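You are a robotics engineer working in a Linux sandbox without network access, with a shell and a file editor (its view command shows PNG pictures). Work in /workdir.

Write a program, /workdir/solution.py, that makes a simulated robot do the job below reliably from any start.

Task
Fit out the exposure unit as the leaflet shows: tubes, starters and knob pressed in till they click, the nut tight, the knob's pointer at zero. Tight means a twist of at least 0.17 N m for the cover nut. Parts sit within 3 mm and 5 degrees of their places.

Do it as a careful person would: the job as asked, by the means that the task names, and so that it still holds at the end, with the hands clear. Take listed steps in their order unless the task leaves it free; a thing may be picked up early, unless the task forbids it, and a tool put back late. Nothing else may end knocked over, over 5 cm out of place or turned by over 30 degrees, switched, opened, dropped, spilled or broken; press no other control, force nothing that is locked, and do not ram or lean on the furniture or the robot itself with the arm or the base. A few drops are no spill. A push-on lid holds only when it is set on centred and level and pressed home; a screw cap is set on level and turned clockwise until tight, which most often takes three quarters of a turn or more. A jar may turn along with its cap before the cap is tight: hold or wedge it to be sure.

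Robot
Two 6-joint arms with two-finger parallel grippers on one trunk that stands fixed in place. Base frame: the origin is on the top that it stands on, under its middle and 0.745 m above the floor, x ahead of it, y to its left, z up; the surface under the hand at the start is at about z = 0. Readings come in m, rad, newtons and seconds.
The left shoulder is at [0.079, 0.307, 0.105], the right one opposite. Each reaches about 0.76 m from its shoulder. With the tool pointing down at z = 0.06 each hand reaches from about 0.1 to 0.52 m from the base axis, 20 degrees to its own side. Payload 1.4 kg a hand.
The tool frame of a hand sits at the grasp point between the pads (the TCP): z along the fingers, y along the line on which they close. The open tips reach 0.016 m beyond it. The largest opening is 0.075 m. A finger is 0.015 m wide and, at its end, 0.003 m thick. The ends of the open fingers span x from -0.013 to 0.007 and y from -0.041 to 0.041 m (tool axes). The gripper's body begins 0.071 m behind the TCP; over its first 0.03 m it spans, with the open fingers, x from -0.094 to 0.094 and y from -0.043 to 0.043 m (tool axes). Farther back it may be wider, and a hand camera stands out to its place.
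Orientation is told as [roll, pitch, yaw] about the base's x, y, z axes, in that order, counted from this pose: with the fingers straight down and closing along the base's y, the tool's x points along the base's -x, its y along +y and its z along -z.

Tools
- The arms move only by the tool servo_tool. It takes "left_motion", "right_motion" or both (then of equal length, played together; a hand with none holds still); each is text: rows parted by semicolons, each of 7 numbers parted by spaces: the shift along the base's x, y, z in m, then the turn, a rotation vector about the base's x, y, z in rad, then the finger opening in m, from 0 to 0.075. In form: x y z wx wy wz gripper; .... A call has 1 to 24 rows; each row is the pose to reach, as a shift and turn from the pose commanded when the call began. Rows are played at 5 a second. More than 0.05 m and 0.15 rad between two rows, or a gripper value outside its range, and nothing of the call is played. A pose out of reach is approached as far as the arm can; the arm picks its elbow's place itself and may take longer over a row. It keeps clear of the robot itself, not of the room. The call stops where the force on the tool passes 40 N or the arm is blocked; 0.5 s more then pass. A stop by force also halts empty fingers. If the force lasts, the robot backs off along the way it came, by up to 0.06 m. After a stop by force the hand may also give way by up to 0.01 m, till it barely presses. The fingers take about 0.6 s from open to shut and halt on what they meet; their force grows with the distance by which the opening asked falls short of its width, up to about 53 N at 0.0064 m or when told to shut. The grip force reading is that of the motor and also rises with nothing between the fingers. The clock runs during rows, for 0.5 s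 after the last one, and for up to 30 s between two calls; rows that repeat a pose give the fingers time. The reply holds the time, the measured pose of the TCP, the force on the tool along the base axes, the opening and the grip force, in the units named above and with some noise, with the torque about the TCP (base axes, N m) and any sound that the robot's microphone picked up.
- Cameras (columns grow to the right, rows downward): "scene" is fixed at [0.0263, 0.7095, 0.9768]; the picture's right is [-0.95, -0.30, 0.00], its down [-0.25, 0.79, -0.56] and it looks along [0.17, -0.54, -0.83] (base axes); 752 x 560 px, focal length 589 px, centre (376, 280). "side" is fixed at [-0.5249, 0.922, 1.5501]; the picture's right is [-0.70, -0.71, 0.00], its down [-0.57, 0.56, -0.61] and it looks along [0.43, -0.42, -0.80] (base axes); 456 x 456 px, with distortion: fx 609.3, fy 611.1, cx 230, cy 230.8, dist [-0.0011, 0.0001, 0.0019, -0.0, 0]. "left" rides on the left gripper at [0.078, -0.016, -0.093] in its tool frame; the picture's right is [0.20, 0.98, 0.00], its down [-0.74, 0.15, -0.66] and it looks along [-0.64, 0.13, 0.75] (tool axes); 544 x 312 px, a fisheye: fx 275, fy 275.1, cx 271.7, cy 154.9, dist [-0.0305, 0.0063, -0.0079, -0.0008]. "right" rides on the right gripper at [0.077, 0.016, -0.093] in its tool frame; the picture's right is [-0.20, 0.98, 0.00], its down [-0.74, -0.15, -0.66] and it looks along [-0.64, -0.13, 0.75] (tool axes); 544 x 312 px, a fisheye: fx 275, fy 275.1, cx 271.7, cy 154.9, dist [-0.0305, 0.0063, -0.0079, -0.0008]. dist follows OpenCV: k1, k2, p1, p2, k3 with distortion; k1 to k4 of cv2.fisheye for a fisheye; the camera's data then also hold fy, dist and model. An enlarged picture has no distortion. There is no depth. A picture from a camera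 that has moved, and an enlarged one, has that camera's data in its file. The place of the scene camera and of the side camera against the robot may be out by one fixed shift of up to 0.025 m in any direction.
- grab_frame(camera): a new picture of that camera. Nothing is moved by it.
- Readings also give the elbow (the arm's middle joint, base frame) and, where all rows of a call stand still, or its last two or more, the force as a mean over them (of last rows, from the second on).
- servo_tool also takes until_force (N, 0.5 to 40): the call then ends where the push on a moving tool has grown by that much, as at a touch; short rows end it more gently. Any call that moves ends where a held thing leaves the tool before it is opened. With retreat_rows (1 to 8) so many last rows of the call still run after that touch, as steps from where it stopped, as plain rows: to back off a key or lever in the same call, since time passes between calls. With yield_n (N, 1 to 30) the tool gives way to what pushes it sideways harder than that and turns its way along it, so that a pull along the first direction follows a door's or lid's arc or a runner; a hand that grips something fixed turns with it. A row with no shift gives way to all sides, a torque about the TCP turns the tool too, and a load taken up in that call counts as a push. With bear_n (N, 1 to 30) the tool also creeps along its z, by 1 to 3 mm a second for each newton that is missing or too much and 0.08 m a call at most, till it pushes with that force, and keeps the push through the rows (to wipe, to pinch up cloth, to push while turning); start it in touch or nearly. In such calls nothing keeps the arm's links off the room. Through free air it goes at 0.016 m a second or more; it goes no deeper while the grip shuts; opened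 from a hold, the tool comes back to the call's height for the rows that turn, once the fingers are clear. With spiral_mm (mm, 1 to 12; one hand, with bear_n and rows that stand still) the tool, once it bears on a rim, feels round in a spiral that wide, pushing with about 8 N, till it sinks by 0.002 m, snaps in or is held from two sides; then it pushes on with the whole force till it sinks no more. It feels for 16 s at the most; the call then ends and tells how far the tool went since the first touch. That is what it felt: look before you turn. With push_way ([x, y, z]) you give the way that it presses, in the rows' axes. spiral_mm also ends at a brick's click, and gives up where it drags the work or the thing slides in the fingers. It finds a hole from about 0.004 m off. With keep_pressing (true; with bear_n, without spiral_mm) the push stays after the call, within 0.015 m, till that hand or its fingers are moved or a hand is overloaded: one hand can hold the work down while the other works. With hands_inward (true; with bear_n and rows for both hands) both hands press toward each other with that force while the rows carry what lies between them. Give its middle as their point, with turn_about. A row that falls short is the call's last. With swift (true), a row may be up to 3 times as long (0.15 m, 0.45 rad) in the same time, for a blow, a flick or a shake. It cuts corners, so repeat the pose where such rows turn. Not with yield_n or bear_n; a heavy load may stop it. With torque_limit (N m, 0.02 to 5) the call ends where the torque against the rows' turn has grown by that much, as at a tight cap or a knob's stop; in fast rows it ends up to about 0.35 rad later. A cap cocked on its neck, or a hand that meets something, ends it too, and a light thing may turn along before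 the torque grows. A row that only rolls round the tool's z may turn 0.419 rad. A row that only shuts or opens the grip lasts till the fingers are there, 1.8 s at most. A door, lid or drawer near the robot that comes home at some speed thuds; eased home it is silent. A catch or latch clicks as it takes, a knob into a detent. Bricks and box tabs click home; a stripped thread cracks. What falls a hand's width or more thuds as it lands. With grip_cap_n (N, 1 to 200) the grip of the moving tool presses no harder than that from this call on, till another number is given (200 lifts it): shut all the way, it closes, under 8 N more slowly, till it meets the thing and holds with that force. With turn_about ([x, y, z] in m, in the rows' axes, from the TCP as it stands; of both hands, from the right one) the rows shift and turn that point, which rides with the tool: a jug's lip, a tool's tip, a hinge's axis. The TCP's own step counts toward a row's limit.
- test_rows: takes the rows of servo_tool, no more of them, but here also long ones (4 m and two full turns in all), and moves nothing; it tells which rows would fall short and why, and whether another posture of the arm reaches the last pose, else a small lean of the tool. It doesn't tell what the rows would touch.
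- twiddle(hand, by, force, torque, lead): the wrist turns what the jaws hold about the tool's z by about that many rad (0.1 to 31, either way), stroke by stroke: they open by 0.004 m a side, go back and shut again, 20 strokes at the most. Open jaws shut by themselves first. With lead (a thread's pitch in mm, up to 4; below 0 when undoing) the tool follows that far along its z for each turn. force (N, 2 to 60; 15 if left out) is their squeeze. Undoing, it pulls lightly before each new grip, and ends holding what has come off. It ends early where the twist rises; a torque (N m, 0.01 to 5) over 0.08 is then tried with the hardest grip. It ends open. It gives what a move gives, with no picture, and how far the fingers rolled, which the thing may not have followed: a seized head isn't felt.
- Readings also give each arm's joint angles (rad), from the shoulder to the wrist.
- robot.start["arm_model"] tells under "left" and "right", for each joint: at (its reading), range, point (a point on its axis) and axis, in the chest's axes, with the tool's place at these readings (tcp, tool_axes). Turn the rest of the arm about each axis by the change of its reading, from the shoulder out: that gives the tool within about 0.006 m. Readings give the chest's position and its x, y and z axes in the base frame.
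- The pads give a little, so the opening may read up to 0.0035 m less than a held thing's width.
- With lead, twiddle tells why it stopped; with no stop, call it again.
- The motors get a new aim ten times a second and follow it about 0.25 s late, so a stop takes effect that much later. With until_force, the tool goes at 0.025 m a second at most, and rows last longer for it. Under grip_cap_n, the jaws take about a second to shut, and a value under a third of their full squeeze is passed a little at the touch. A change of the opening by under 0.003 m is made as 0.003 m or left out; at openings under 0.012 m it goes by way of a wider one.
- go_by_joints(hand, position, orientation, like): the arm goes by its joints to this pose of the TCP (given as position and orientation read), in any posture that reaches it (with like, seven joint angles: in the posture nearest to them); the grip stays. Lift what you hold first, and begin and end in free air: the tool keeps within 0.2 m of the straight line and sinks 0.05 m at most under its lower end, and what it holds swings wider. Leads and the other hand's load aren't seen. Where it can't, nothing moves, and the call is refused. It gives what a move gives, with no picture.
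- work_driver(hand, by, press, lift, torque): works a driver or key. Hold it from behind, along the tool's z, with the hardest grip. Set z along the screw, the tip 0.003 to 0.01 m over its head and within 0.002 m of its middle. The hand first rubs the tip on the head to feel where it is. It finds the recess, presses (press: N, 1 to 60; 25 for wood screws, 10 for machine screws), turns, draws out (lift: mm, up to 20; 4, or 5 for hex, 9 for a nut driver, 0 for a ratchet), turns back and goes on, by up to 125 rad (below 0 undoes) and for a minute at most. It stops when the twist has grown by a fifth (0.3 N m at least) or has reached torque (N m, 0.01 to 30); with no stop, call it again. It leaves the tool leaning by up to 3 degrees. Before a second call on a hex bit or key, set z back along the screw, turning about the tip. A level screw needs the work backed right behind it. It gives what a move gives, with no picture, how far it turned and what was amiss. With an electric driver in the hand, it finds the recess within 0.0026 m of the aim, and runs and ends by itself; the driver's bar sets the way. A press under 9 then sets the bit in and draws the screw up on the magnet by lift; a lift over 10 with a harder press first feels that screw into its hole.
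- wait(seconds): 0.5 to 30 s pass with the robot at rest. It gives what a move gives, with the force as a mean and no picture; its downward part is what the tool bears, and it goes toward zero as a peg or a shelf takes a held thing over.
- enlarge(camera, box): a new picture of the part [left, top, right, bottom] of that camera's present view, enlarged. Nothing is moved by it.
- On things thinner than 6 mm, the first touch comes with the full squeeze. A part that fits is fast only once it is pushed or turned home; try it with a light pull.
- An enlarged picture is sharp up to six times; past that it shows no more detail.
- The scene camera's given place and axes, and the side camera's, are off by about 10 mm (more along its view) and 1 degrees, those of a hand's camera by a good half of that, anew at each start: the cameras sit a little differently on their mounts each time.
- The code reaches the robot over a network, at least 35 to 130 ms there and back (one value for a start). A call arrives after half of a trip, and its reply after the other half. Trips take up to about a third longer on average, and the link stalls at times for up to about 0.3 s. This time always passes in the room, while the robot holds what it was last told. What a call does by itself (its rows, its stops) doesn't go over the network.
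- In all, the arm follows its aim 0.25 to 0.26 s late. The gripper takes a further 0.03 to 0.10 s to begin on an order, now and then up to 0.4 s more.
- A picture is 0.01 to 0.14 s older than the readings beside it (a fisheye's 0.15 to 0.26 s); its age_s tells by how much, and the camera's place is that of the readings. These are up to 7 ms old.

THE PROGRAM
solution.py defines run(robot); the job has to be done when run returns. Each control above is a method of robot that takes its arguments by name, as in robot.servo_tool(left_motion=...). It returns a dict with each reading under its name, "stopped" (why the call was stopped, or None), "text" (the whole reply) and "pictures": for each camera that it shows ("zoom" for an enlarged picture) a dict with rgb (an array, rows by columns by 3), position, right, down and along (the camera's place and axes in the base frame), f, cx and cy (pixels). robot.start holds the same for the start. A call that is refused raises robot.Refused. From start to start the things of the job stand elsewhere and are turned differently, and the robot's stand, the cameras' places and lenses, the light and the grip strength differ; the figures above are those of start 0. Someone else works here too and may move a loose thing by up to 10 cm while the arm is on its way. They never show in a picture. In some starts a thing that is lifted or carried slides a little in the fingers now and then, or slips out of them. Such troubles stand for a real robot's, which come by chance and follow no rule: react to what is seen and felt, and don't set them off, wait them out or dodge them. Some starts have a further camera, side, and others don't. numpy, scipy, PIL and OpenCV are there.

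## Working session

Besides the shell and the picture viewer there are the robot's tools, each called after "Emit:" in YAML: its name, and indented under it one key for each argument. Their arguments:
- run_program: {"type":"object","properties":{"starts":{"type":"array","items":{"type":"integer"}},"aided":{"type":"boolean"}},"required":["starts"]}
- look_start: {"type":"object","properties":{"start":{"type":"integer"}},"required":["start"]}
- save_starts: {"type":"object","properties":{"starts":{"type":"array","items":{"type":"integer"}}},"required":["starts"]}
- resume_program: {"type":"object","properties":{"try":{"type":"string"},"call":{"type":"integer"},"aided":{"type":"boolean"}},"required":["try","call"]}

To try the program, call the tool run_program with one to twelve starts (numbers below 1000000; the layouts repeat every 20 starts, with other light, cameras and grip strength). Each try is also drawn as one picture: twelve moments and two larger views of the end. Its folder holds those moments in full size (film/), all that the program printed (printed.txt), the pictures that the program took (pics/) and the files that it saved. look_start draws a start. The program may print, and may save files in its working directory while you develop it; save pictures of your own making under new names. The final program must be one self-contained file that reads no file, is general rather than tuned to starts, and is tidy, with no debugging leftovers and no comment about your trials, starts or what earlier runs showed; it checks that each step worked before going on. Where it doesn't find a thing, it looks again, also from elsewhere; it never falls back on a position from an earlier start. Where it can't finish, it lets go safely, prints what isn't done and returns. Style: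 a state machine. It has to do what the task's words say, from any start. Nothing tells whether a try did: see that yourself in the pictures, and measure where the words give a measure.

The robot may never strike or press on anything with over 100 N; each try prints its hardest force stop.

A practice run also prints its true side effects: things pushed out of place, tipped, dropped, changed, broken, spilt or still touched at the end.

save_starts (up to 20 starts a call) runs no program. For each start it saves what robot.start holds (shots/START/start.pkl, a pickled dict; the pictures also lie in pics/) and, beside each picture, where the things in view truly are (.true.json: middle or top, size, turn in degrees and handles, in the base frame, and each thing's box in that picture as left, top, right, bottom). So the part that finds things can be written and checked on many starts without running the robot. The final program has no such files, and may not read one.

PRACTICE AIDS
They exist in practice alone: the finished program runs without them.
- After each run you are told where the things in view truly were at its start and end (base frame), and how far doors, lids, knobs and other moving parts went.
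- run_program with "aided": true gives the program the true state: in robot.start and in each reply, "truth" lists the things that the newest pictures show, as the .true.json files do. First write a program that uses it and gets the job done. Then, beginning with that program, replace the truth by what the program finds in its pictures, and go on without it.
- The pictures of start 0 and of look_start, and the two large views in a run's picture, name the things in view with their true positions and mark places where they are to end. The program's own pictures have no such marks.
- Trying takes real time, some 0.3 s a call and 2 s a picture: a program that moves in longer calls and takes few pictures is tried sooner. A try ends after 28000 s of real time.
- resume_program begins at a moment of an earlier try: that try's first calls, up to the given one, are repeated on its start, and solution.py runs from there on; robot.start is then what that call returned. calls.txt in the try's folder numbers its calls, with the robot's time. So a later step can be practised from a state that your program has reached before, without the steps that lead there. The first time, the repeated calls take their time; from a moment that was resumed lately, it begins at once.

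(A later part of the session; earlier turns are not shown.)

```bash
cd /workdir && cat src/f_search.py src/g_skills.py
```

```text
# ---------------------------------------------------------------- finding things

AREA = np.array([(-0.36, -0.66), (0.37, 0.62)])


def turned(attitudes, count):
    return combine(spins(count), np.array([pose(R=R) for R in attitudes]))


def lies(kind):
    """The attitudes, all the way round, in which a part may lie."""
    if kind.mark is None:
        return turned([LYING if kind is TUBE else np.eye(3)], 60)[:60 // min(len(kind.turns), 2)]
    standing = spins(24 // len(kind.turns))
    return np.vstack([standing, [pose(R=DOWN)], turned([LYING], 24)])


def on_table(P):
    return np.all((P[..., :2] > AREA[0]) & (P[..., :2] < AREA[1]), axis=-1)


def spots(view, paint, least, most):
    """The middles of the patches of a paint whose area (square metres) lies within the bounds, largest first."""
    mask = (view.painted()[paint] & view.open).astype(np.uint8)
    _, _, stats, middles = cv2.connectedComponentsWithStats(mask)
    areas = stats[1:, cv2.CC_STAT_AREA] * view.pixel_size(view.on_level(middles[1:], 0)) ** 2
    return [middles[1 + k] for k in np.argsort(-areas) if least < areas[k] < most]


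def best_fit(view, shape, starts, others, least):
    """Of the fits from these starting poses, the one that matches best; None if its support, its likeness or the share
    of it that is in sight is under the least."""
    rated = []
    for T in starts:
        fit = Fit([view], shape, T, spread(0.008, (6, 6, 8)), others, widths=(8, 5, 3, 2, 1.5, 1))
        alike, shown = likeness(view, shape, fit.T, others)
        if np.all(np.array([fit.support, alike, shown]) > least):
            rated.append((fit.support + alike + 0.1 * fit.T[2, 2], fit))
    return max(rated, key=lambda entry: entry[0])[1] if rated else None


def find_unit(view):
    """The unit, anywhere in the view."""
    view.blank_out([])
    top = view.levelled(0.003)
    for uv in spots(view, BLUE, 0.008, 0.3)[:2]:
        starts = pose(view.on_level(uv, 0.04) * (1, 1, 0)) @ spins(60)
        found = search(top, UNIT, starts, grid(0.11, 0.008), 2, keep=6, spacing=7)
        fit = best_fit(view, UNIT, [T for _, T in found], [], (0.5, 0.5, 0.4))
        if fit:
            return fit
    return None


def find_large(view, kind, level, others):
    """A large part, anywhere in the view."""
    top, found = view.levelled(0.003), []
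    tile = np.array([(x, y, 0) for x in np.arange(-0.1, 0.1, 0.007) for y in np.arange(-0.1, 0.1, 0.007)])
    for middle in view.T[:3, 3] * (1, 1, 0) + grid(0.25, 0.2):
        uv = top.project(middle + tile)
        shifts = tile[on_table(middle + tile) & top.inside(uv) & top.open[top.pixels(uv)]]
        if len(shifts):
            starts = [kind.resting(T[:3, :3], *middle[:2], level) for T in lies(kind)]
            found += search(top, kind.shape, starts, shifts, 1.5, keep=2, spacing=5)
    starts = [T for _, T in sorted(found, key=lambda entry: -entry[0])[:4]]
    fit = best_fit(view, kind.shape, starts, others, (0.58, 0.85, 0.8 if kind is TUBE else 0.55))
    if fit and kind is TUBE:
        ends = view.project(apply(fit.T, [(0, 0, z) for z in (-0.112, -0.1, 0.1, 0.112)]))
        return fit if (view.inside(ends) & view.open[view.pixels(ends)]).all() else None
    return fit


def find_small(view, kind, place, level, others):
    """A small part, in an enlarged view of its place."""
    starts = np.array([kind.resting(T[:3, :3], *place[:2], level) for T in lies(kind)])
    upright, shifts = starts[:, 2, 2] > 0.5, grid(0.016, 0.0015)
    found = [T for chosen in (upright, ~upright) for _, T in search(view, kind.shape, starts[chosen], shifts, 4, others, 3, 5)]
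    return best_fit(view, kind.shape, found, others, (0.5, 0.62, 0.75))


def settled(kind, T, eye, terrain):
    """The pose T, moved along the line of sight until the part rests flat, and its covariance."""
    up = T[2, :3]
    flat = EZ * np.sign(up[2]) if abs(up[2]) > 0.7 else unit(up * (1, 1, 0))
    R = turn_onto(T[:3, :3] @ flat, EZ) @ T[:3, :3]
    levels = terrain.maps[0][terrain.cells(apply(T, kind.shape.points))]
    if kind is TUBE and TUBE_REST.contains(apply(T, [(0, 0, -0.065), (0, 0, 0.065)]), 0.012).all():
        levels = np.array([CRADLE])
    z = kind.resting(R, 0, 0, levels.max())[2, 3]
    if flat @ up < np.cos(5 * DEG) or abs(z - T[2, 3]) > 0.007 + 0.025 * kind.radius or np.mean(levels == levels.max()) < 0.6:
        return T, spread(0.004, 4)
    return pose(eye + (T[:3, 3] - eye) * (z - eye[2]) / (T[2, 3] - eye[2]), R), spread((0.004, 0.004, 0.001), (1.5, 1.5, 4))
# ---------------------------------------------------------------- looking about

KNOWN = np.zeros((6, 6))
SIGHT = unit(np.array([0, -0.25, 1]))
ATTITUDES = combine(spins(24), np.array([pose(R=DOWN @ rot((a * DEG, b * DEG, 0))) for a in range(-30, 31, 15) for b in range(-30, 31, 15)]))
AROUND = np.r_[np.eye(3), -np.eye(3)]


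class Part:
    """A part as far as it is known: its pose, the covariance of that, and its seat once it is in."""

    def __init__(self, kind, T, cov):
        self.kind, self.T, self.cov, self.seat = kind, T, cov, None


class Bench:
    """The two arms and the parts, and the skills to get about and to look."""

    def __init__(self, robot):
        self.robot, self.parts = robot, []
        self.arms = [Arm(robot, "left"), Arm(robot, "right")]

    def bodies(self, without=None):
        return [(UNIT, pose()), (TUBE_REST, pose()), *[(part.kind.shape, part.T) for part in self.parts if part is not without]]

    def other(self, arm):
        return self.arms[arm is self.arms[0]]

    def terrain(self, arm, without=None):
        """What this arm has to keep clear of while the other one is parked."""
        other = self.other(arm)
        fixed = [(shape, pose()) for shape in (BOARD, LEAFLET, WALLS)] + [(STAND, arm.base)]
        pieces = [apply(T, P) for shape, T in fixed + self.bodies(without) for P in shape.pieces]
        limbs = (arm_points(other, other.parked)[:, None] + 0.045 * AROUND).reshape(-1, 3)
        return Terrain(pieces + [np.vstack([apply(other.tool_at(other.parked), hand_points(WIDE)[1]), limbs])])

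    def travel(self, arm, goal):
        """Takes the arm to these joint angles, with the other one out of the way."""
        for mover, target in ((self.other(arm), self.other(arm).parked), (arm, goal)):
            if not np.abs(mover.links - target).max() < (0.003 if mover is arm else 0.1):
                for links in route(mover, self.terrain(mover, mover.held), target):
                    mover.go(links, 0.12 if mover.held else 0.18)

    def viewpoint(self, arm, target, distance, roll=None):
        """The cost and the joint angles of a pose from which the hand's camera has a free, steep view of the target."""
        tools = np.concatenate([ATTITUDES] * 3)
        reach = distance * np.repeat((1, 0.85, 1.25), len(ATTITUDES))
        tools[:, :3, 3] = target - np.einsum("nij,nj->ni", tools[:, :3, :3], apply(arm.mount, reach[:, None] * SIGHT))
        terrain, links, eyes = self.terrain(arm), arm.links_for(tools), (tools @ arm.mount)[:, :3, 3]
        cost = rate(arm, terrain, tools, WIDE, 0) + 3 * np.abs(np.log(reach / distance)) - 5 * unit(eyes - target)[:, 2]
        cost += np.interp(terrain.clearance(apply_all(tools, hand_points(WIDE)[0][::9])), (0.02, 0.05), (2, 0), left=np.inf)
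        cost += 0.1 * np.abs(links - arm.links).sum(1) + (0 if roll is None else 2 * np.abs(links[:, 5] - roll))
        for k in np.argsort(cost)[:60]:
            free = cast([(UNIT, pose())], eyes[k], unit(target - eyes[k])[None])[0][0] > reach[k] - 0.02
            if np.isfinite(cost[k]) and free:
                return cost[k], links[k]
        return np.inf, None

    def look_at(self, target, distance, arms=None, roll=None):
        """Points a hand's camera at the target; gives that arm, or None if neither can."""
        options = [(*self.viewpoint(arm, np.array(target), distance, roll), arm) for arm in arms or self.arms]
        _, links, arm = min(options, key=lambda option: option[0])
        if links is None:
            return None
        self.travel(arm, links)
        self.open_wide(arm)
        return arm

    def open_wide(self, arm):
        """Gets the fingers out of the camera's view, if there is room."""
        if arm.opening < WIDE and self.terrain(arm).clearance(apply(arm.tool, hand_points(WIDE)[0])) > 0.007:
            arm.set_fingers(WIDE)

    def see(self, arm, view, shape, T, cov, others, carried=False, alike=0.55):
        """The pose of a shape that is expected at T, or None if the view does not show it there."""
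        fit = locate(view, shape, T, arm.doubt(T, cov, carried), others)
        if fit.support < 0.45 or fit.points < 12 or likeness(view, shape, fit.T, others)[0] < alike:
            return None
        return arm.learn(view, T, cov, fit, carried)

    def see_fingers(self, arm):
        """Finds out how the camera sits on the hand."""
        view = arm.photo(apply(arm.tool, [(0, side * (arm.width / 2 + 0.012), z) for side in (-1, 1) for z in (-0.03, 0.025)]))
        view.cover = []
        return self.see(arm, view, hand_shape(arm.width, shown=2), arm.tool, KNOWN, [], carried=True, alike=0) is not None

    def see_unit(self, arm, view):
        held = [(arm.held.kind.shape, arm.tool @ arm.grip)] if arm.held else []
        return self.see(arm, view, UNIT, pose(), KNOWN, self.bodies(arm.held)[1:] + held, alike=0) is not None

    def see_part(self, arm, part):
        view = arm.photo(apply(part.T, part.kind.shape.points * (1 + 0.012 / part.kind.radius)))
        T = self.see(arm, view, part.kind.shape, part.T, part.cov, self.bodies(part))
        if T is not None:
            part.T, part.cov = T, spread((0.0015, 0.0015, 0.0007), (1, 1, 2))
        return T is not None

    def see_held(self, arm, view):
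        """Finds out how the part sits in the fingers: still as it was taken, or slid and swung between the pads."""
        kind, tool, others = arm.held.kind, arm.tool, self.bodies(arm.held)

        def belief(T, slide, swing):
            about = lever(T[:3, 3] - apply(tool, 0.01 * EZ))
            return about @ spread((slide, 0.0003, slide), (1, swing, 1), tool[:3, :3]) @ about.T

        T = tool @ arm.taken
        cov = belief(T, 0.001, 1.5)
        fit = locate(view, kind.shape, T, arm.doubt(T, cov, True), others)
        if fit.support < 0.8:
            swings = np.linspace(-10, 10, 21) * min(0.0025 / kind.radius, 5 * DEG)
            poses = [tool @ pose(0.01 * EZ, rot(swing * EY)) @ pose(-0.01 * EZ) @ arm.taken for swing in swings]
            for _, start in search(view, kind.shape, poses, grid(0.014, 0.001, tool[:3, 0], tool[:3, 2]), 3, others, keep=3):
                wide = belief(start, 0.003, 4)
                slid = Fit([view], kind.shape, start, arm.doubt(start, wide, True), others, widths=(5, 3, 1.5, 1))
                if slid.support > max(fit.support + 0.08, 0.4) and likeness(view, kind.shape, slid.T, others)[0] > 0.55:
                    T, cov, fit, arm.taken = start, wide, slid, inv(tool) @ slid.T
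        seen = fit.support > 0.25
        if seen:
            T = arm.learn(view, T, cov, fit, carried=True)
            arm.grip = inv(arm.tool) @ T
        return seen

    def missing(self):
        return [kind for kind in KINDS if sum(part.kind is kind for part in self.parts) < len(kind.seats)]

    def note(self, arm, kind, fit):
        """Adds a part that was found, unless it is known already."""
        T, cov = settled(kind, fit.T, arm.lens.T[:3, 3], self.terrain(arm))
        fresh = all(norm(T[:3, 3] - part.T[:3, 3]) > 0.014 for part in self.parts if part.kind is kind)
        if fresh and on_table(T[:3, 3]):
            self.parts.append(Part(kind, T, cov))
        return fresh

    def scan(self, arm, levels):
        """Looks for the missing parts from where the arm is; gives the places that deserve a closer look."""
        view, leads = arm.photo(), []
        furniture = [(LEAFLET, pose()), (STAND, arm.base)]
        for kind in reversed(self.missing()):
            for level in levels if kind.mark is None else ():
                while kind in self.missing():
                    view.blank_out(furniture + self.bodies()[2:] + self.bodies()[:1] * (level == 0))
                    fit = find_large(view, kind, level, self.bodies())
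                    if fit is None or not self.note(arm, kind, fit):
                        break
            view.blank_out(furniture + self.bodies()[2:])
            for uv in spots(view, kind.mark, 2.5e-5, 1.5e-3)[:6] if kind.mark else ():
                ray, eye = view.rays(uv), view.T[:3, 3]
                level = max(eye[2] + ray[2] * cast([*self.bodies(), (BOARD, pose())], eye, ray[None])[0][0], TABLE)
                place = view.on_level(uv, level + 0.014)
                known = any(norm(place - part.T[:3, 3]) < 0.016 for part in self.parts if part.kind is kind)
                if kind in self.missing() and on_table(place) and not known:
                    near = norm(place - eye) < 0.42
                    fit = near and find_small(arm.photo(place + 0.036 * AROUND), kind, place, level, self.bodies())
                    if fit:
                        self.note(arm, kind, fit)
                    else:
                        leads.append((kind, place))
        return leads


# ---------------------------------------------------------------- handling

class Hands(Bench):
    """The skills to take parts and to fit them."""

    def take(self, part, move, trusting):
        arm, kind = move.arm, part.kind

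        def tool(height):
            return raised(kind.nearest(part.T, move.start) @ move.grip, height)

        self.travel(arm, arm.links_for(tool(0.05)))
        self.open_wide(arm)
        for height in (0.02, 0.0):
            if not self.see_part(arm, part) and not trusting:
                raise Trouble(f"the {kind.name} is not where it was")
            if height:
                arm.set_fingers(move.width + SPARE)
            arm.slide(tool(height))
        arm.home_in(tool(0), apply(tool(0), EZ * 0.01), np.array([0.0013, 0.0013, 0.001, 0.03, 0.03, 0.03]), tries=4)
        off = gap(inv(tool(0)) @ arm.tool, pose()) * (1, 0, 1, 0, 1, 0)
        arm.set_fingers(0)
        if not -0.005 < arm.width - move.width < 0.003:
            raise Trouble(f"the fingers missed the {kind.name}")
        arm.held, arm.grip = part, inv(move.grip @ pose(off[:3], rot(off[3:])))
        arm.taken = arm.grip
        arm.bear()
        arm.slide(raised(arm.tool, 0.04))
        self.check_hold(arm, move)

    def check_hold(self, arm, move, points=np.zeros((0, 3))):
        """Makes sure that the part is still held, and how; the picture takes in the points as well."""
        kind = arm.held.kind
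        view = arm.photo(np.vstack([apply(arm.tool @ arm.grip, kind.shape.points * (1 + 0.008 / kind.radius)), points]))
        if len(points):
            self.see_unit(arm, view)
        if arm.width < move.width - 0.005 or not self.see_held(arm, view) and kind.weight < 1:
            raise Trouble(f"the {kind.name} has slipped in the fingers")

    def let_go(self, arm):
        part, arm.held = arm.held, None
        part.T, part.cov = arm.tool @ arm.grip, spread((0.003, 0.003, 0.002), 4)
        arm.bear()
        arm.relax()
        arm.set_fingers(min(arm.width + SPARE, WIDE))
        arm.go(lifted(arm, arm.links, 0.045), 0.06)

    def put_down(self, arm, T):
        part, kind = arm.held, arm.held.kind
        self.travel(arm, arm.links_for(raised(T, 0.03) @ inv(arm.grip)))
        self.see_held(arm, arm.photo(apply(arm.tool @ arm.grip, kind.shape.points * 1.4)))
        T = kind.nearest(T, arm.tool @ arm.grip)
        arm.slide(raised(T, 0.006) @ inv(arm.grip))
        arm.grope([raised(T, -0.002) @ inv(arm.grip)])
        self.let_go(arm)
        R = turn_onto(T[:3, 2], EZ) @ T[:3, :3] if T[2, 2] > 0.8 else T[:3, :3]
        part.T = kind.resting(R, *part.T[:2, 3], apply(T, kind.shape.points)[:, 2].min())
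        part.cov = spread((0.004, 0.004, 0.0007), (1, 1, 4))

    def clear(self, arm):
        """After a mishap: puts down what the hand still holds, or else opens it, and lifts it clear."""
        if arm.held and arm.width > 0.001:
            kind, terrain = arm.held.kind, self.terrain(arm, arm.held)
            sites, cost = rest_sites(terrain, kind, 3000)
            sites = np.array([T @ turn for T in sites for turn in kind.turns[::4]])
            cost = np.repeat(cost, len(kind.turns[::4])) + rate(arm, terrain, sites @ inv(arm.grip), arm.width + SPARE, 0.03)
            cost += 8 * norm(sites[:, :3, 3] - arm.tool[:3, 3], axis=1) + CHANCE.random(len(cost))
            arm.bear()
            if np.isfinite(cost.min()):
                return self.put_down(arm, sites[cost.argmin()])
        if arm.held:
            self.let_go(arm)
        elif arm.opening < WIDE:
            arm.set_fingers(min(arm.width + SPARE, WIDE))
            arm.go(lifted(arm, arm.links, 0.03), 0.06)

    def offset(self, arm, seat):
        """How far the held part is from its seat."""
        now = arm.tool @ arm.grip
        return gap(now, arm.held.kind.nearest(seat, now))

    def past_rims(self, arm, seat):
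        """The poses by which one side of the held part dips past each rim and slides to the wall, and the other follows."""
        kind, poses = arm.held.kind, []
        extent = np.abs(kind.shape.points @ seat[:3, :3].T).max(0)
        for height, axes, dip, leeway in kind.guides:
            side = axes * np.where(apply(arm.tool, arm.grip[:3, 3]) > arm.tool[:3, 3], 1, -1)
            tilt = np.cross(EZ, side * dip / extent)
            steps = [(height + dip * axes.sum() + 0.003, -leeway, tilt), (height, -leeway, tilt), (height, leeway + 0.002, tilt),
                     (max(height - dip, kind.drop), leeway + 0.002, 0 * tilt)]
            poses += [moved(seat, z * EZ + shift * side, turn) for z, shift, turn in steps]
        return poses

    def into_round(self, arm, seat, whim):
        """The poses by which the held part, leaning, hooks the rim of a round fit, slides till that centres it, and rights itself."""
        kind, terrain, options = arm.held.kind, self.terrain(arm, arm.held), []
        foot = pose(kind.shape.lo[2] * EZ)
        for way, most in itertools.product(spins(12)[:, :3, 0], (12 * DEG, 7 * DEG, 0)):
            lean = min(most, 0.005 / (kind.shape.points @ seat[:3, :3].T @ way).max())
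            tilt, onward = lean * np.cross(EZ, way), way if kind.peg else -way
            steps = [(0.005, -0.003, tilt), (-0.003, -0.003, tilt), (-0.0035, 0.0045, tilt), (-0.006, 0.001, 0 * tilt)]
            poses = np.array([moved(seat @ foot, (kind.entry + z) * EZ + shift * onward, turn) for z, shift, turn in steps]) @ inv(foot)
            cost = rate(arm, terrain, poses[:3] @ inv(arm.grip), arm.width, 0).max()
            options.append((min(cost, 50) - 25 * lean + whim * CHANCE.random(), list(poses)))
        return min(options, key=lambda option: option[0])[1]

    def insert(self, move, whim):
        """Lowers the held part into its seat; gives the height at which it came to rest."""
        arm, kind = move.arm, move.arm.held.kind
        seat = raised(move.end, -kind.drop)
        corners = (apply(seat, kind.shape.points)[::7, None] + 0.025 * AROUND).reshape(-1, 3)
        self.travel(arm, arm.links_for(raised(seat, kind.lift) @ inv(arm.grip)))
        self.see_unit(arm, arm.photo())
        self.check_hold(arm, move, corners)
        seat = kind.nearest(seat, arm.tool @ arm.grip)
        poses = self.past_rims(arm, seat) if kind.guides else self.into_round(arm, seat, whim)
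        arm.slide(poses[0] @ inv(arm.grip))
        self.check_hold(arm, move, corners)
        if not kind.guides:
            turn = 0.0008 / max(kind.radius, 0.02)
            tolerance = np.array([0.001, 0.001, 0.002, 2 * turn, 2 * turn, 0.1 if kind.round else turn])
            arm.home_in(poses[0] @ inv(arm.grip), apply(poses[0], kind.shape.lo[2] * EZ), tolerance, tries=3)
        arm.heard.clear()
        arm.grope([T @ inv(arm.grip) for T in [*poses[1:], raised(seat, kind.drop - 0.0015)]])
        if kind.home < self.offset(arm, seat)[2] < kind.entry - 0.003:
            self.jiggle(arm, seat)
        for each in self.arms:
            each.allow_for_drift()
        return self.offset(arm, seat)[2]

    def jiggle(self, arm, seat):
        """Works a part that hangs on an edge round in a small circle."""
        kind = arm.held.kind
        turn = min(0.002 / kind.radius, 2 * DEG)
        ring = [moved(seat, (0.003 * np.cos(a), 0.003 * np.sin(a), kind.drop), turn * np.sin(2.5 * a) * EZ) for a in np.linspace(0, 4 * np.pi, 17)]
        arm.grope([T @ inv(arm.grip) for T in [*ring, raised(seat, kind.drop - 0.0015)]])

    def press_home(self, arm):
        """Presses the held part down until it clicks, and a little more."""

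        def clicked():
            return bool(arm.heard) and arm.heard[-1] in ("snap", "click")

        for force in (12, 18, 23, 28, 32):
            done = clicked()
            arm.push(force)
            if done:
                break
        arm.push(0)
        return clicked()

    def turning_arc(self, part, seat):
        """The arm and its tool poses, five degrees apart, for the best clockwise stroke round a part in its seat."""
        options, round_about = [], combine(seat[None], spins(72)[::-1])
        for arm in self.arms:
            terrain = self.terrain(arm, part)
            for tilt in TILTS[2:-2]:
                tools = round_about @ grips([0.004 * EZ], EY, -EZ, [tilt], 0.006)[0]
                cost = rate(arm, terrain, tools, 2 * part.kind.shape.hi[1] + 0.008, 0.02)
                for first, count in itertools.product(range(72), (7, 13, 19, 25, 31)):
                    k = (first + np.arange(count)) % 72
                    options.append((cost[k].max() + cost[k].mean() + abs(tilt) / 16 + 60 / count, arm, tools[k]))
        cost, arm, tools = min(options, key=lambda option: option[0])
        if not np.isfinite(cost):
            raise Trouble(f"no way was found to turn the {part.kind.name}")
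        return arm, tools
```

```bash
cd /workdir && cat src/h_job.py src/devtail.py expD.py
```

```text
# ---------------------------------------------------------------- the job

SWEEP = [(-0.13, -0.27), (-0.11, -0.47), (0.12, -0.41), (0.05, -0.23), (-0.11, 0.33), (0.13, 0.38), (-0.18, 0.0)]
WIDER = [(x, y) for y in np.arange(-0.55, 0.56, 0.22) for x in (-0.25, -0.04, 0.15)]


class Job(Hands):
    """The state machine. Each state is a method that gives the next one."""

    def __init__(self, robot):
        super().__init__(robot)
        self.part = self.move = self.lost = None
        self.setbacks, self.ready = [], False

    def run(self, state=None):
        state = state or self.set_up
        while state:
            try:
                state = state()
            except (Trouble, self.robot.Refused) as trouble:
                print(f"Setback: {trouble}.")
                self.setbacks.append(self.next_kind())
                state = self.recover if len(self.setbacks) < 30 else None
        self.report()

    def next_kind(self):
        return next((kind for kind in KINDS if self.free_seats(kind)), None)

    def free_seats(self, kind):
        return [seat for seat in kind.seats if not any(part.seat is seat for part in self.parts)]

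    def report(self):
        undone = [f"{kind.name} ({len(self.free_seats(kind))})" for kind in KINDS if self.free_seats(kind)]
        print("Not fitted: " + ", ".join(undone) if undone else "The exposure unit is fitted out.")

    def set_up(self):
        for arm in self.arms:
            arm.go(arm.parked)
            self.see_fingers(arm)
        for y in (0.15, -0.1, 0.4):
            for arm in self.arms:
                arm.base = pose((-0.35, -y, TABLE))
            arm = self.look_at((0, 0, 0.03), 0.27)
            fit = arm and find_unit(arm.photo())
            if fit:
                for each in self.arms:
                    each.base = inv(pose(fit.T[:3, 3] * (1, 1, 0), yaw=yaw_of(fit.T))) @ each.base
                self.calibrate(arm)
                self.calibrate(self.other(arm))
                self.ready = True
                return self.survey
        raise Trouble("the unit was not found")

    def calibrate(self, arm):
        seen = 0
        for roll, y in ((0, 0), (1.3, -0.08), (-1.3, -0.08), (0.6, 0.05), (-0.6, -0.04)):
            if seen < 3 and self.look_at((0, y, 0.03), 0.24, [arm], roll):
                seen += self.see_unit(arm, arm.photo())
                self.see_fingers(arm)
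        if seen < 2:
            raise Trouble(f"the {arm.name} camera does not show the unit")

    def survey(self):
        """Looks for the missing parts: first where one was lost, then all over the table."""
        leads, near = [], [] if self.lost is None else [self.lost[:2, 3]]
        wider = sorted(WIDER, key=lambda place: norm(place - near[0])) if near else WIDER
        for places, levels in ((near, (0, 0.035)), (leads, (0,)), (() if near else SWEEP, (0,)), (leads, (0,)), (wider, (0, 0.035)), (leads, (0,))):
            for place in list(places)[-20:]:
                arm = self.missing() and self.look_at((*place, 0.01), 0.3)
                if arm:
                    leads += [lead[:2] for _, lead in self.scan(arm, levels)]
        return self.choose

    def choose(self):
        """Takes up the next step of the leaflet, with the part of its kind that is easiest to fit."""
        kind, plans, self.part = self.next_kind(), [], None
        if kind is None:
            return self.finish
        for part in sorted((p for p in self.parts if p.kind is kind and p.seat is None), key=lambda p: -p.T[2, 2]):
            terrains = [self.terrain(arm, part) for arm in self.arms]
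            move = Move(self.arms, terrains, kind, kind.tidy(part.T), self.free_seats(kind), min(self.setbacks.count(kind), 2))
            plans.append((move.cost, move, part))
            if move.cost < 4:
                break
        if not plans:
            raise Trouble(f"no {kind.name} was found")
        cost, self.move, self.part = min(plans, key=lambda plan: plan[0])
        if not np.isfinite(cost):
            raise Trouble(f"no way was found to grip the {kind.name}")
        return self.fetch

    def fetch(self):
        confirmed = self.lost is not None and norm(self.part.T[:3, 3] - self.lost[:3, 3]) < 0.008
        self.lost = None
        self.take(self.part, self.move, trusting=confirmed)
        return self.shift if self.move.seat is None else self.seat

    def shift(self):
        """Puts the part where it can be gripped better."""
        self.put_down(self.move.arm, self.move.end)
        return self.choose

    def seat(self):
        arm, kind = self.move.arm, self.part.kind
        for attempt in range(2 if kind is TUBE else 4):
            height = self.insert(self.move, 3 * attempt)
            if height < kind.home:
                return self.press if kind.clicks else self.release
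            arm.relax()
            arm.slide(raised(arm.tool, kind.lift - height), 0.04)
        raise Trouble(f"the {kind.name} does not go in")

    def press(self):
        if not self.press_home(self.move.arm):
            raise Trouble(f"the {self.part.kind.name} did not click")
        return self.release

    def tighten(self):
        arm = self.move.arm
        for _ in range(2):
            arm.call("twiddle", hand=arm.name, by=12, lead=1.0, torque=0.25)
        arm.aim, arm.brace = arm.q.copy(), np.zeros(6)
        return self.release

    def release(self):
        self.let_go(self.move.arm)
        return self.tighten if self.part.kind is NUT else self.check

    def check(self):
        """Makes sure by eye that the part sits in its seat."""
        part, arm, seat = self.part, self.move.arm, raised(self.move.end, -self.part.kind.drop)
        for attempt in range(2):
            if attempt:
                self.look_at(seat[:3, 3], 0.2 + part.kind.radius / 2, [arm])
            part.T, part.cov = part.kind.nearest(seat, part.T), spread(0.003, 3)
            if self.see_unit(arm, arm.photo()) and self.see_part(arm, part):
                off = gap(part.T, part.kind.nearest(seat, part.T))
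                if norm(off[:2]) < 0.003 and abs(off[2]) < np.clip(0.55 * part.kind.entry, 0.004, 0.0065) and norm(off[3:]) < 4 * DEG:
                    part.T, part.seat = part.kind.nearest(seat, part.T), self.move.seat
                    return self.choose
        raise Trouble(f"the {part.kind.name} does not sit in its place")

    def recover(self):
        """Frees the hands, and looks anew for the part that gave trouble."""
        for arm in self.arms:
            self.clear(arm)
        if self.setbacks.count(self.next_kind()) > 5:
            return self.finish
        if self.part in self.parts and self.part.seat is None:
            self.parts.remove(self.part)
            self.lost = self.part.T
        return self.survey if self.ready else self.set_up

    def finish(self):
        for arm in self.arms:
            self.travel(arm, arm.parked)


def run(robot):
    Job(robot).run()


# ======================= dev only
import pickle, time, traceback
from PIL import Image
np.set_printoptions(precision=4, suppress=True, linewidth=200)
LOG = open('log.txt', 'w'); STATE = dict(n=0, k=0, truth=None, t=0)
def log(*a): print('[%d]' % STATE['n'], *a, file=LOG, flush=True)
def mm(v): return '(' + ' '.join('%.1f' % (x * 1000) for x in np.ravel(v)) + ')'
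def e6(v): return mm(v[:3]) + '(' + ' '.join('%.1f' % (x / DEG) for x in v[3:]) + ')'
NAMES = {'reflector': REFLECTOR, 'ultraviolet tube': TUBE, 'lamp starter': STARTER, 'timer cover': COVER, 'cover nut': NUT, 'timer knob': KNOB, 'framed pane': PANE}
class Spy:
    def __init__(s, robot): s.robot = robot; s.start = robot.start; s.Refused = robot.Refused
    def __getattr__(s, name):
        def f(**kw):
            STATE['n'] += 1
            try: r = getattr(s.robot, name)(**kw)
            except s.robot.Refused as e: log('REFUSED', name, e); raise
            if r.get('truth'): STATE['truth'] = r['truth']
            STATE['t'] = r.get('t', STATE['t'])
            extra = [l for l in r['text'].split('\n') if l.strip() and not l.startswith(('t:', 'left_', 'right_', 'chest', 'left joints', 'right joints', 'stops so far'))]
            if name not in ('enlarge', 'grab_frame') and (extra or r['stopped']): log('  TEXT', name, {k: v for k, v in kw.items() if 'motion' not in k}, r['stopped'], extra)
            return r
        return f
def overlay(view, bodies, others=()):
    im = view.rgb.copy()
    for sh, T, col in bodies:
        o = Outline(view, sh, T, others, 4)
        for u, v in view.project(apply(T, o.P)): cv2.circle(im, (int(round(u)), int(round(v))), 0, col, -1)
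    return im
_locate = locate
def locate(view, shape, T, cov, others=(), **kw):
    t0 = time.process_time(); fit = _locate(view, shape, T, cov, others, **kw)
    name = 'unit' if shape is UNIT else next((k.name.replace(' ', '') for k in KINDS if k.shape is shape), 'hand')
    STATE['k'] += 1; tag = 'f%04d_%03d_%s' % (STATE['n'], STATE['k'], name)
    log('  fit', tag, 'sup %.2f n %d' % (fit.support, fit.points), 'moved', e6(gap(fit.T, T)), 'pri', mm(np.sqrt(np.diag(cov))[:3]), 'post', mm(np.sqrt(np.diag(fit.cov))[:3]))
    Image.fromarray(overlay(view, [(shape, fit.T, (255, 0, 255))], others)).save(tag + '.jpg', quality=88)
    return fit
_home = Arm.home_in
def home_in(self, T, point, tol, **kw):
    n0 = STATE['n']; e0 = lever(point - T[:3, 3]) @ gap(T, self.tool); w = _home(self, T, point, tol, **kw)
    log('  home', self.name, e6(e0), '->', e6(lever(point - T[:3, 3]) @ gap(T, self.tool)), 'in', STATE['n'] - n0); return w
Arm.home_in = home_in
_slide = Arm.slide
def slide(self, T, *a, **kw):
    d = gap(T, self.tool); r = _slide(self, T, *a, **kw); log('  slide', self.name, e6(d), 'left', e6(gap(T, self.tool)), 'F', self.force); return r
Arm.slide = slide
_fingers = Arm.set_fingers
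def set_fingers(self, *a, **kw):
    T = self.tool; r = _fingers(self, *a, **kw); log('  fingers', self.name, a, 'width %.4f' % self.width, r[self.name + '_grip_force'], 'moved', e6(gap(self.tool, T))); return r
Arm.set_fingers = set_fingers
TRACE = []
_call = Arm.call
def call(self, control, **kw):
    e = dict(n=STATE['n'] + 1, name=self.name, control=control, kw=kw, aim0=self.aim.copy(), brace0=self.brace.copy(), q0=self.q.copy(), load=self.load.copy(), held=self.held and self.held.kind.name)
    r = _call(self, control, **kw); e.update(q=self.q.copy(), force=self.force, stopped=r['stopped'], text=r['text']); TRACE.append(e); return r
Arm.call = call
def true_parts(things, U):
    out = []
    for t in things:
        k = NAMES.get(t['name'])
        if not k: continue
        c = np.array(t['centre']) - U; y = np.radians(t['yaw'])
        if k is TUBE: R = rot(EZ * y) @ LYING
        elif k in (STARTER, NUT) and t['tilt'] > 45: R = rot(EZ * (y - np.pi / 2)) @ LYING
        else: R = rot(EZ * (y + np.pi / 2))
        out.append(Part(k, pose(c, R), spread((0.003, 0.003, 0.0007), (1, 1, 4))))
    return out
def nearest_truth(part, T, U):
    c = [t for t in STATE['truth'] or [] if NAMES.get(t['name']) is part.kind]
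    if not c: return 'no truth'
    t = min(c, key=lambda t: norm(np.array(t['centre']) - U - T[:3, 3]))
    return 'truth-est %s yaw %s tilt %s' % (mm(np.array(t['centre']) - U - T[:3, 3]), t['yaw'], t['tilt'])

def traced(cls, name, after=None):
    f = getattr(cls, name)
    def g(self, *a, **kw):
        r = f(self, *a, **kw)
        after(self, r, *a, **kw); return r
    setattr(cls, name, g)
def truth_all(): return STATE['truth'] or []
def tru(self, part, T=None):
    if 'U' not in STATE: return ''
    u = [t for t in truth_all() if t['name'] == 'exposure unit']
    if u: STATE['U'] = np.array(u[0]['centre']) * (1, 1, 0) + (0, 0, 0.009)
    return nearest_truth(part, part.T if T is None else T, STATE['U']) + (' uyaw %s' % u[0]['yaw'] if u and u[0]['yaw'] != -90 else '')
def held_off(a):
    j = STATE['job']
    if not (a.held and j.move and j.move.seat is not None): return ''
    return e6(j.offset(a, raised(j.move.end, -a.held.kind.drop)))
traced(Arm, 'grope', lambda a, r, *_: log('  GROPE', held_off(a), 'F', a.force))
traced(Arm, 'push', lambda a, r, f: log('  PUSH', f, held_off(a), 'F', a.force))
traced(Hands, 'check_hold', lambda j, r, a, *_: log('  HOLD', held_off(a), 'grip', e6(gap(inv(j.move.grip @ a.grip), pose())), tru(j, a.held, a.tool @ a.grip)))
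traced(Bench, 'note', lambda j, r, a, k, fit: r and log(' NOTE', k.name, mm(j.parts[-1].T[:3, 3]), 'up %.2f' % j.parts[-1].T[2, 2], 'sup %.2f' % fit.support, tru(j, j.parts[-1])))
traced(Bench, 'look_at', lambda j, r, t, *a, **k: log(' LOOK', mm(t), r and r.name))
def state_log(name):
    f = getattr(Job, name)
    def g(self):
        STATE['job'] = self; m = self.move
        log('STATE', name, 't %.0f cpu %.0f' % (STATE['t'], time.process_time()), *([self.part.kind.name, m.arm.name, 'cost %.1f' % m.cost, mm(m.start[:3, 3]), '->', mm(m.end[:3, 3]), 'grip', mm(m.grip[:3, 3]), 'z', (m.end @ m.grip)[:3, 2]] if name == 'fetch' else []))
        if name in ('choose', 'tighten', 'seat', 'check', 'dial', 'finish'): save_ck(self, name)
        try: r = f(self)
        except Exception as e:
            log('TROUBLE', repr(e))
            if not isinstance(e, (Trouble, self.robot.Refused)): log(traceback.format_exc())
            raise
        finally:
            if name == 'check': log(' RESULT', self.part.kind.name, tru(self, self.part, raised(m.end, -self.part.kind.drop)))
        return r
    setattr(Job, name, g)
for _n in ('set_up', 'survey', 'choose', 'fetch', 'shift', 'seat', 'press', 'tighten', 'release', 'check', 'recover', 'finish'): state_log(_n)
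SHARED = {('kind', i): k for i, k in enumerate(KINDS)}
SHARED.update({('seat', i, j): x for i, k in enumerate(KINDS) for j, x in enumerate(k.seats)})
IDS = {id(v): k for k, v in SHARED.items()}
def save_ck(job, name):
    class P(pickle.Pickler):
        def persistent_id(s, o):
            if isinstance(o, Spy): return ('robot',)
            if isinstance(o, type) and o.__name__ in ('Arm', 'Part', 'Move', 'View', 'Linkage', 'Job'): return ('cls', o.__name__)
            return IDS.get(id(o))
    for a in job.arms: a.lens.rgb = a.lens.channels = a.lens.open = None
    with open('ck_%04d_%s.pkl' % (STATE['n'], name), 'wb') as f: P(f).dump((job, name, {k: STATE[k] for k in ('n', 'k', 'U', 't') if k in STATE}))
def load_ck(path, robot):
    class U(pickle.Unpickler):
        def persistent_load(s, k): return robot if k == ('robot',) else globals()[k[1]] if k[0] == 'cls' else SHARED[k]
    return U(open(path, 'rb')).load()
RESUME = None
def run(robot):
    import resource, glob
    spy = Spy(robot)
    if RESUME:
        t = robot.start['t']; job = None
        for path in RESUME:
            j, name, st = load_ck(path, spy)
            if job is None or abs(st['t'] - t) < abs(STATE['t'] - t): job, first = j, name; STATE.update(st)
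        log('RESUMED', first, STATE['t'], t); job.run(getattr(job, first))
    else:
        th = robot.start.get('truth')
        if th: STATE['U'] = np.array([t for t in th if t['name'] == 'exposure unit'][0]['centre']) * (1, 1, 0) + (0, 0, 0.009)
        Job(spy).run()
    print('calls', STATE['n'], 't %.0f cpu %.0f mem %d' % (STATE['t'], time.process_time(), resource.getrusage(0).ru_maxrss / 1000))
# experiment: 2 starters, cover, nut, knob with deliberate offsets; nut strokes logged
import os
def next_kind(self):
    return next((k for k in (STARTER, COVER, NUT, KNOB) if len(self.free_seats(k)) > (2 if k is STARTER else 0)), None)
Job.next_kind = next_kind
def missing(self): return [k for k in (STARTER, COVER, NUT, KNOB) if sum(p.kind is k for p in self.parts) < len(k.seats)] if STATE.get('surveyed') else _missing(self)
_missing = Bench.missing
_ir = Hands.into_round
def into_round(self, arm, seat, whim):
    a = CHANCE.uniform(0, 6.28) + STATE['n']; off = 0.0012 * np.array([np.cos(a), np.sin(a), 0]) * (whim == 0)
    p = _ir(self, arm, moved(seat, off), whim); log('  OFFSET', mm(off), 'lean', e6(gap(p[0], seat))); return p
Hands.into_round = into_round
def nut_truth(arm):
    arm.photo(); return [(t['centre'][2], t['yaw'], t['tilt']) for t in truth_all() if t['name'] in ('cover nut', 'exposure unit')]
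def tighten(self):
    part, seat = self.part, NUT.seats[0]
    arm, tools = self.turning_arc(part, seat)
    log('ARC', arm.name, len(tools), 'z', tools[0][:3, 2], 'roll', arm.links_for(tools[[0, -1]])[:, 5])
    self.travel(arm, arm.links_for(raised(tools[0], 0.03)))
    arm.set_fingers(0.034); self.see_unit(arm, arm.photo()); log('NUT', nut_truth(arm))
    arm.slide(tools[0])
    def rep(tag): log('   ', tag, 'twist %.2f' % arm.twist, 'lag', np.round(arm.aim - arm.q, 3), 'F', arm.force, 'off', mm(arm.tool[:3, 3] - tools[0][:3, 3]), 'w %.4f' % arm.width)
    base, seated = {}, False
    for stroke in range(16):
        arm.set_fingers(0, 14)
        for k in range(0, len(tools) - 1, 6):
            arm.follow(arm.links_for(raised(tools[k + 1:k + 7], -0.002)), free=False); rep('turn %d' % k)
            seated = abs(arm.twist - base.setdefault(k, arm.twist)) > 0.11
            if seated: break
        arm.set_fingers(0.034, 14); log('NUT', nut_truth(arm))
        arm.follow(arm.links_for(tools[k + 5::-1]))
        if seated: break
    limit = [0.3, 0.5, 0.9, 1.5][int(os.getcwd().rsplit('start')[-1]) % 4] if 'start' in os.getcwd() else 0.6
    log('LIMIT', limit, os.getcwd())
    arm.set_fingers(0, 200); q0 = arm.q.copy()
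    fine = np.array([moved(tools[0], turn=-a * EZ) for a in np.arange(0.025, 0.08 * len(tools), 0.025)])
    fine[:, :3, 3] = [apply(seat @ pose(yaw=-a) @ inv(seat), tools[0][:3, 3]) for a in np.arange(0.025, 0.08 * len(tools), 0.025)]
    for i, T in enumerate(fine[:40]):
        arm.follow(arm.links_for(T[None]), free=False); rep('fine %.3f yaw %.3f' % (0.025 * (i + 1), gap(arm.tool, tools[0])[5]))
        if abs(arm.twist - base[0]) > limit or 'crack' in arm.heard: break
    arm.relax(); arm.set_fingers(0.034); log('NUT', nut_truth(arm)); arm.go(lifted(arm, arm.links, 0.045), 0.06)
    self.move.arm = arm
    return self.check
Job.tighten = tighten; state_log('tighten')
_sp = Bench.see_part
def see_part(self, arm, part):
    if part.kind is COVER:
        p = arm.photo; arm.photo = lambda *a: STATE.setdefault('v', p(*a))
        T = part.T; r = _sp(self, arm, part); del arm.photo; v = STATE.pop('v'); pickle.dump((v.rgb, v.T, v.f, v.c, T), open('cover_%d.pkl' % STATE['n'], 'wb')); return r
    return _sp(self, arm, part)
Bench.see_part = see_part
```

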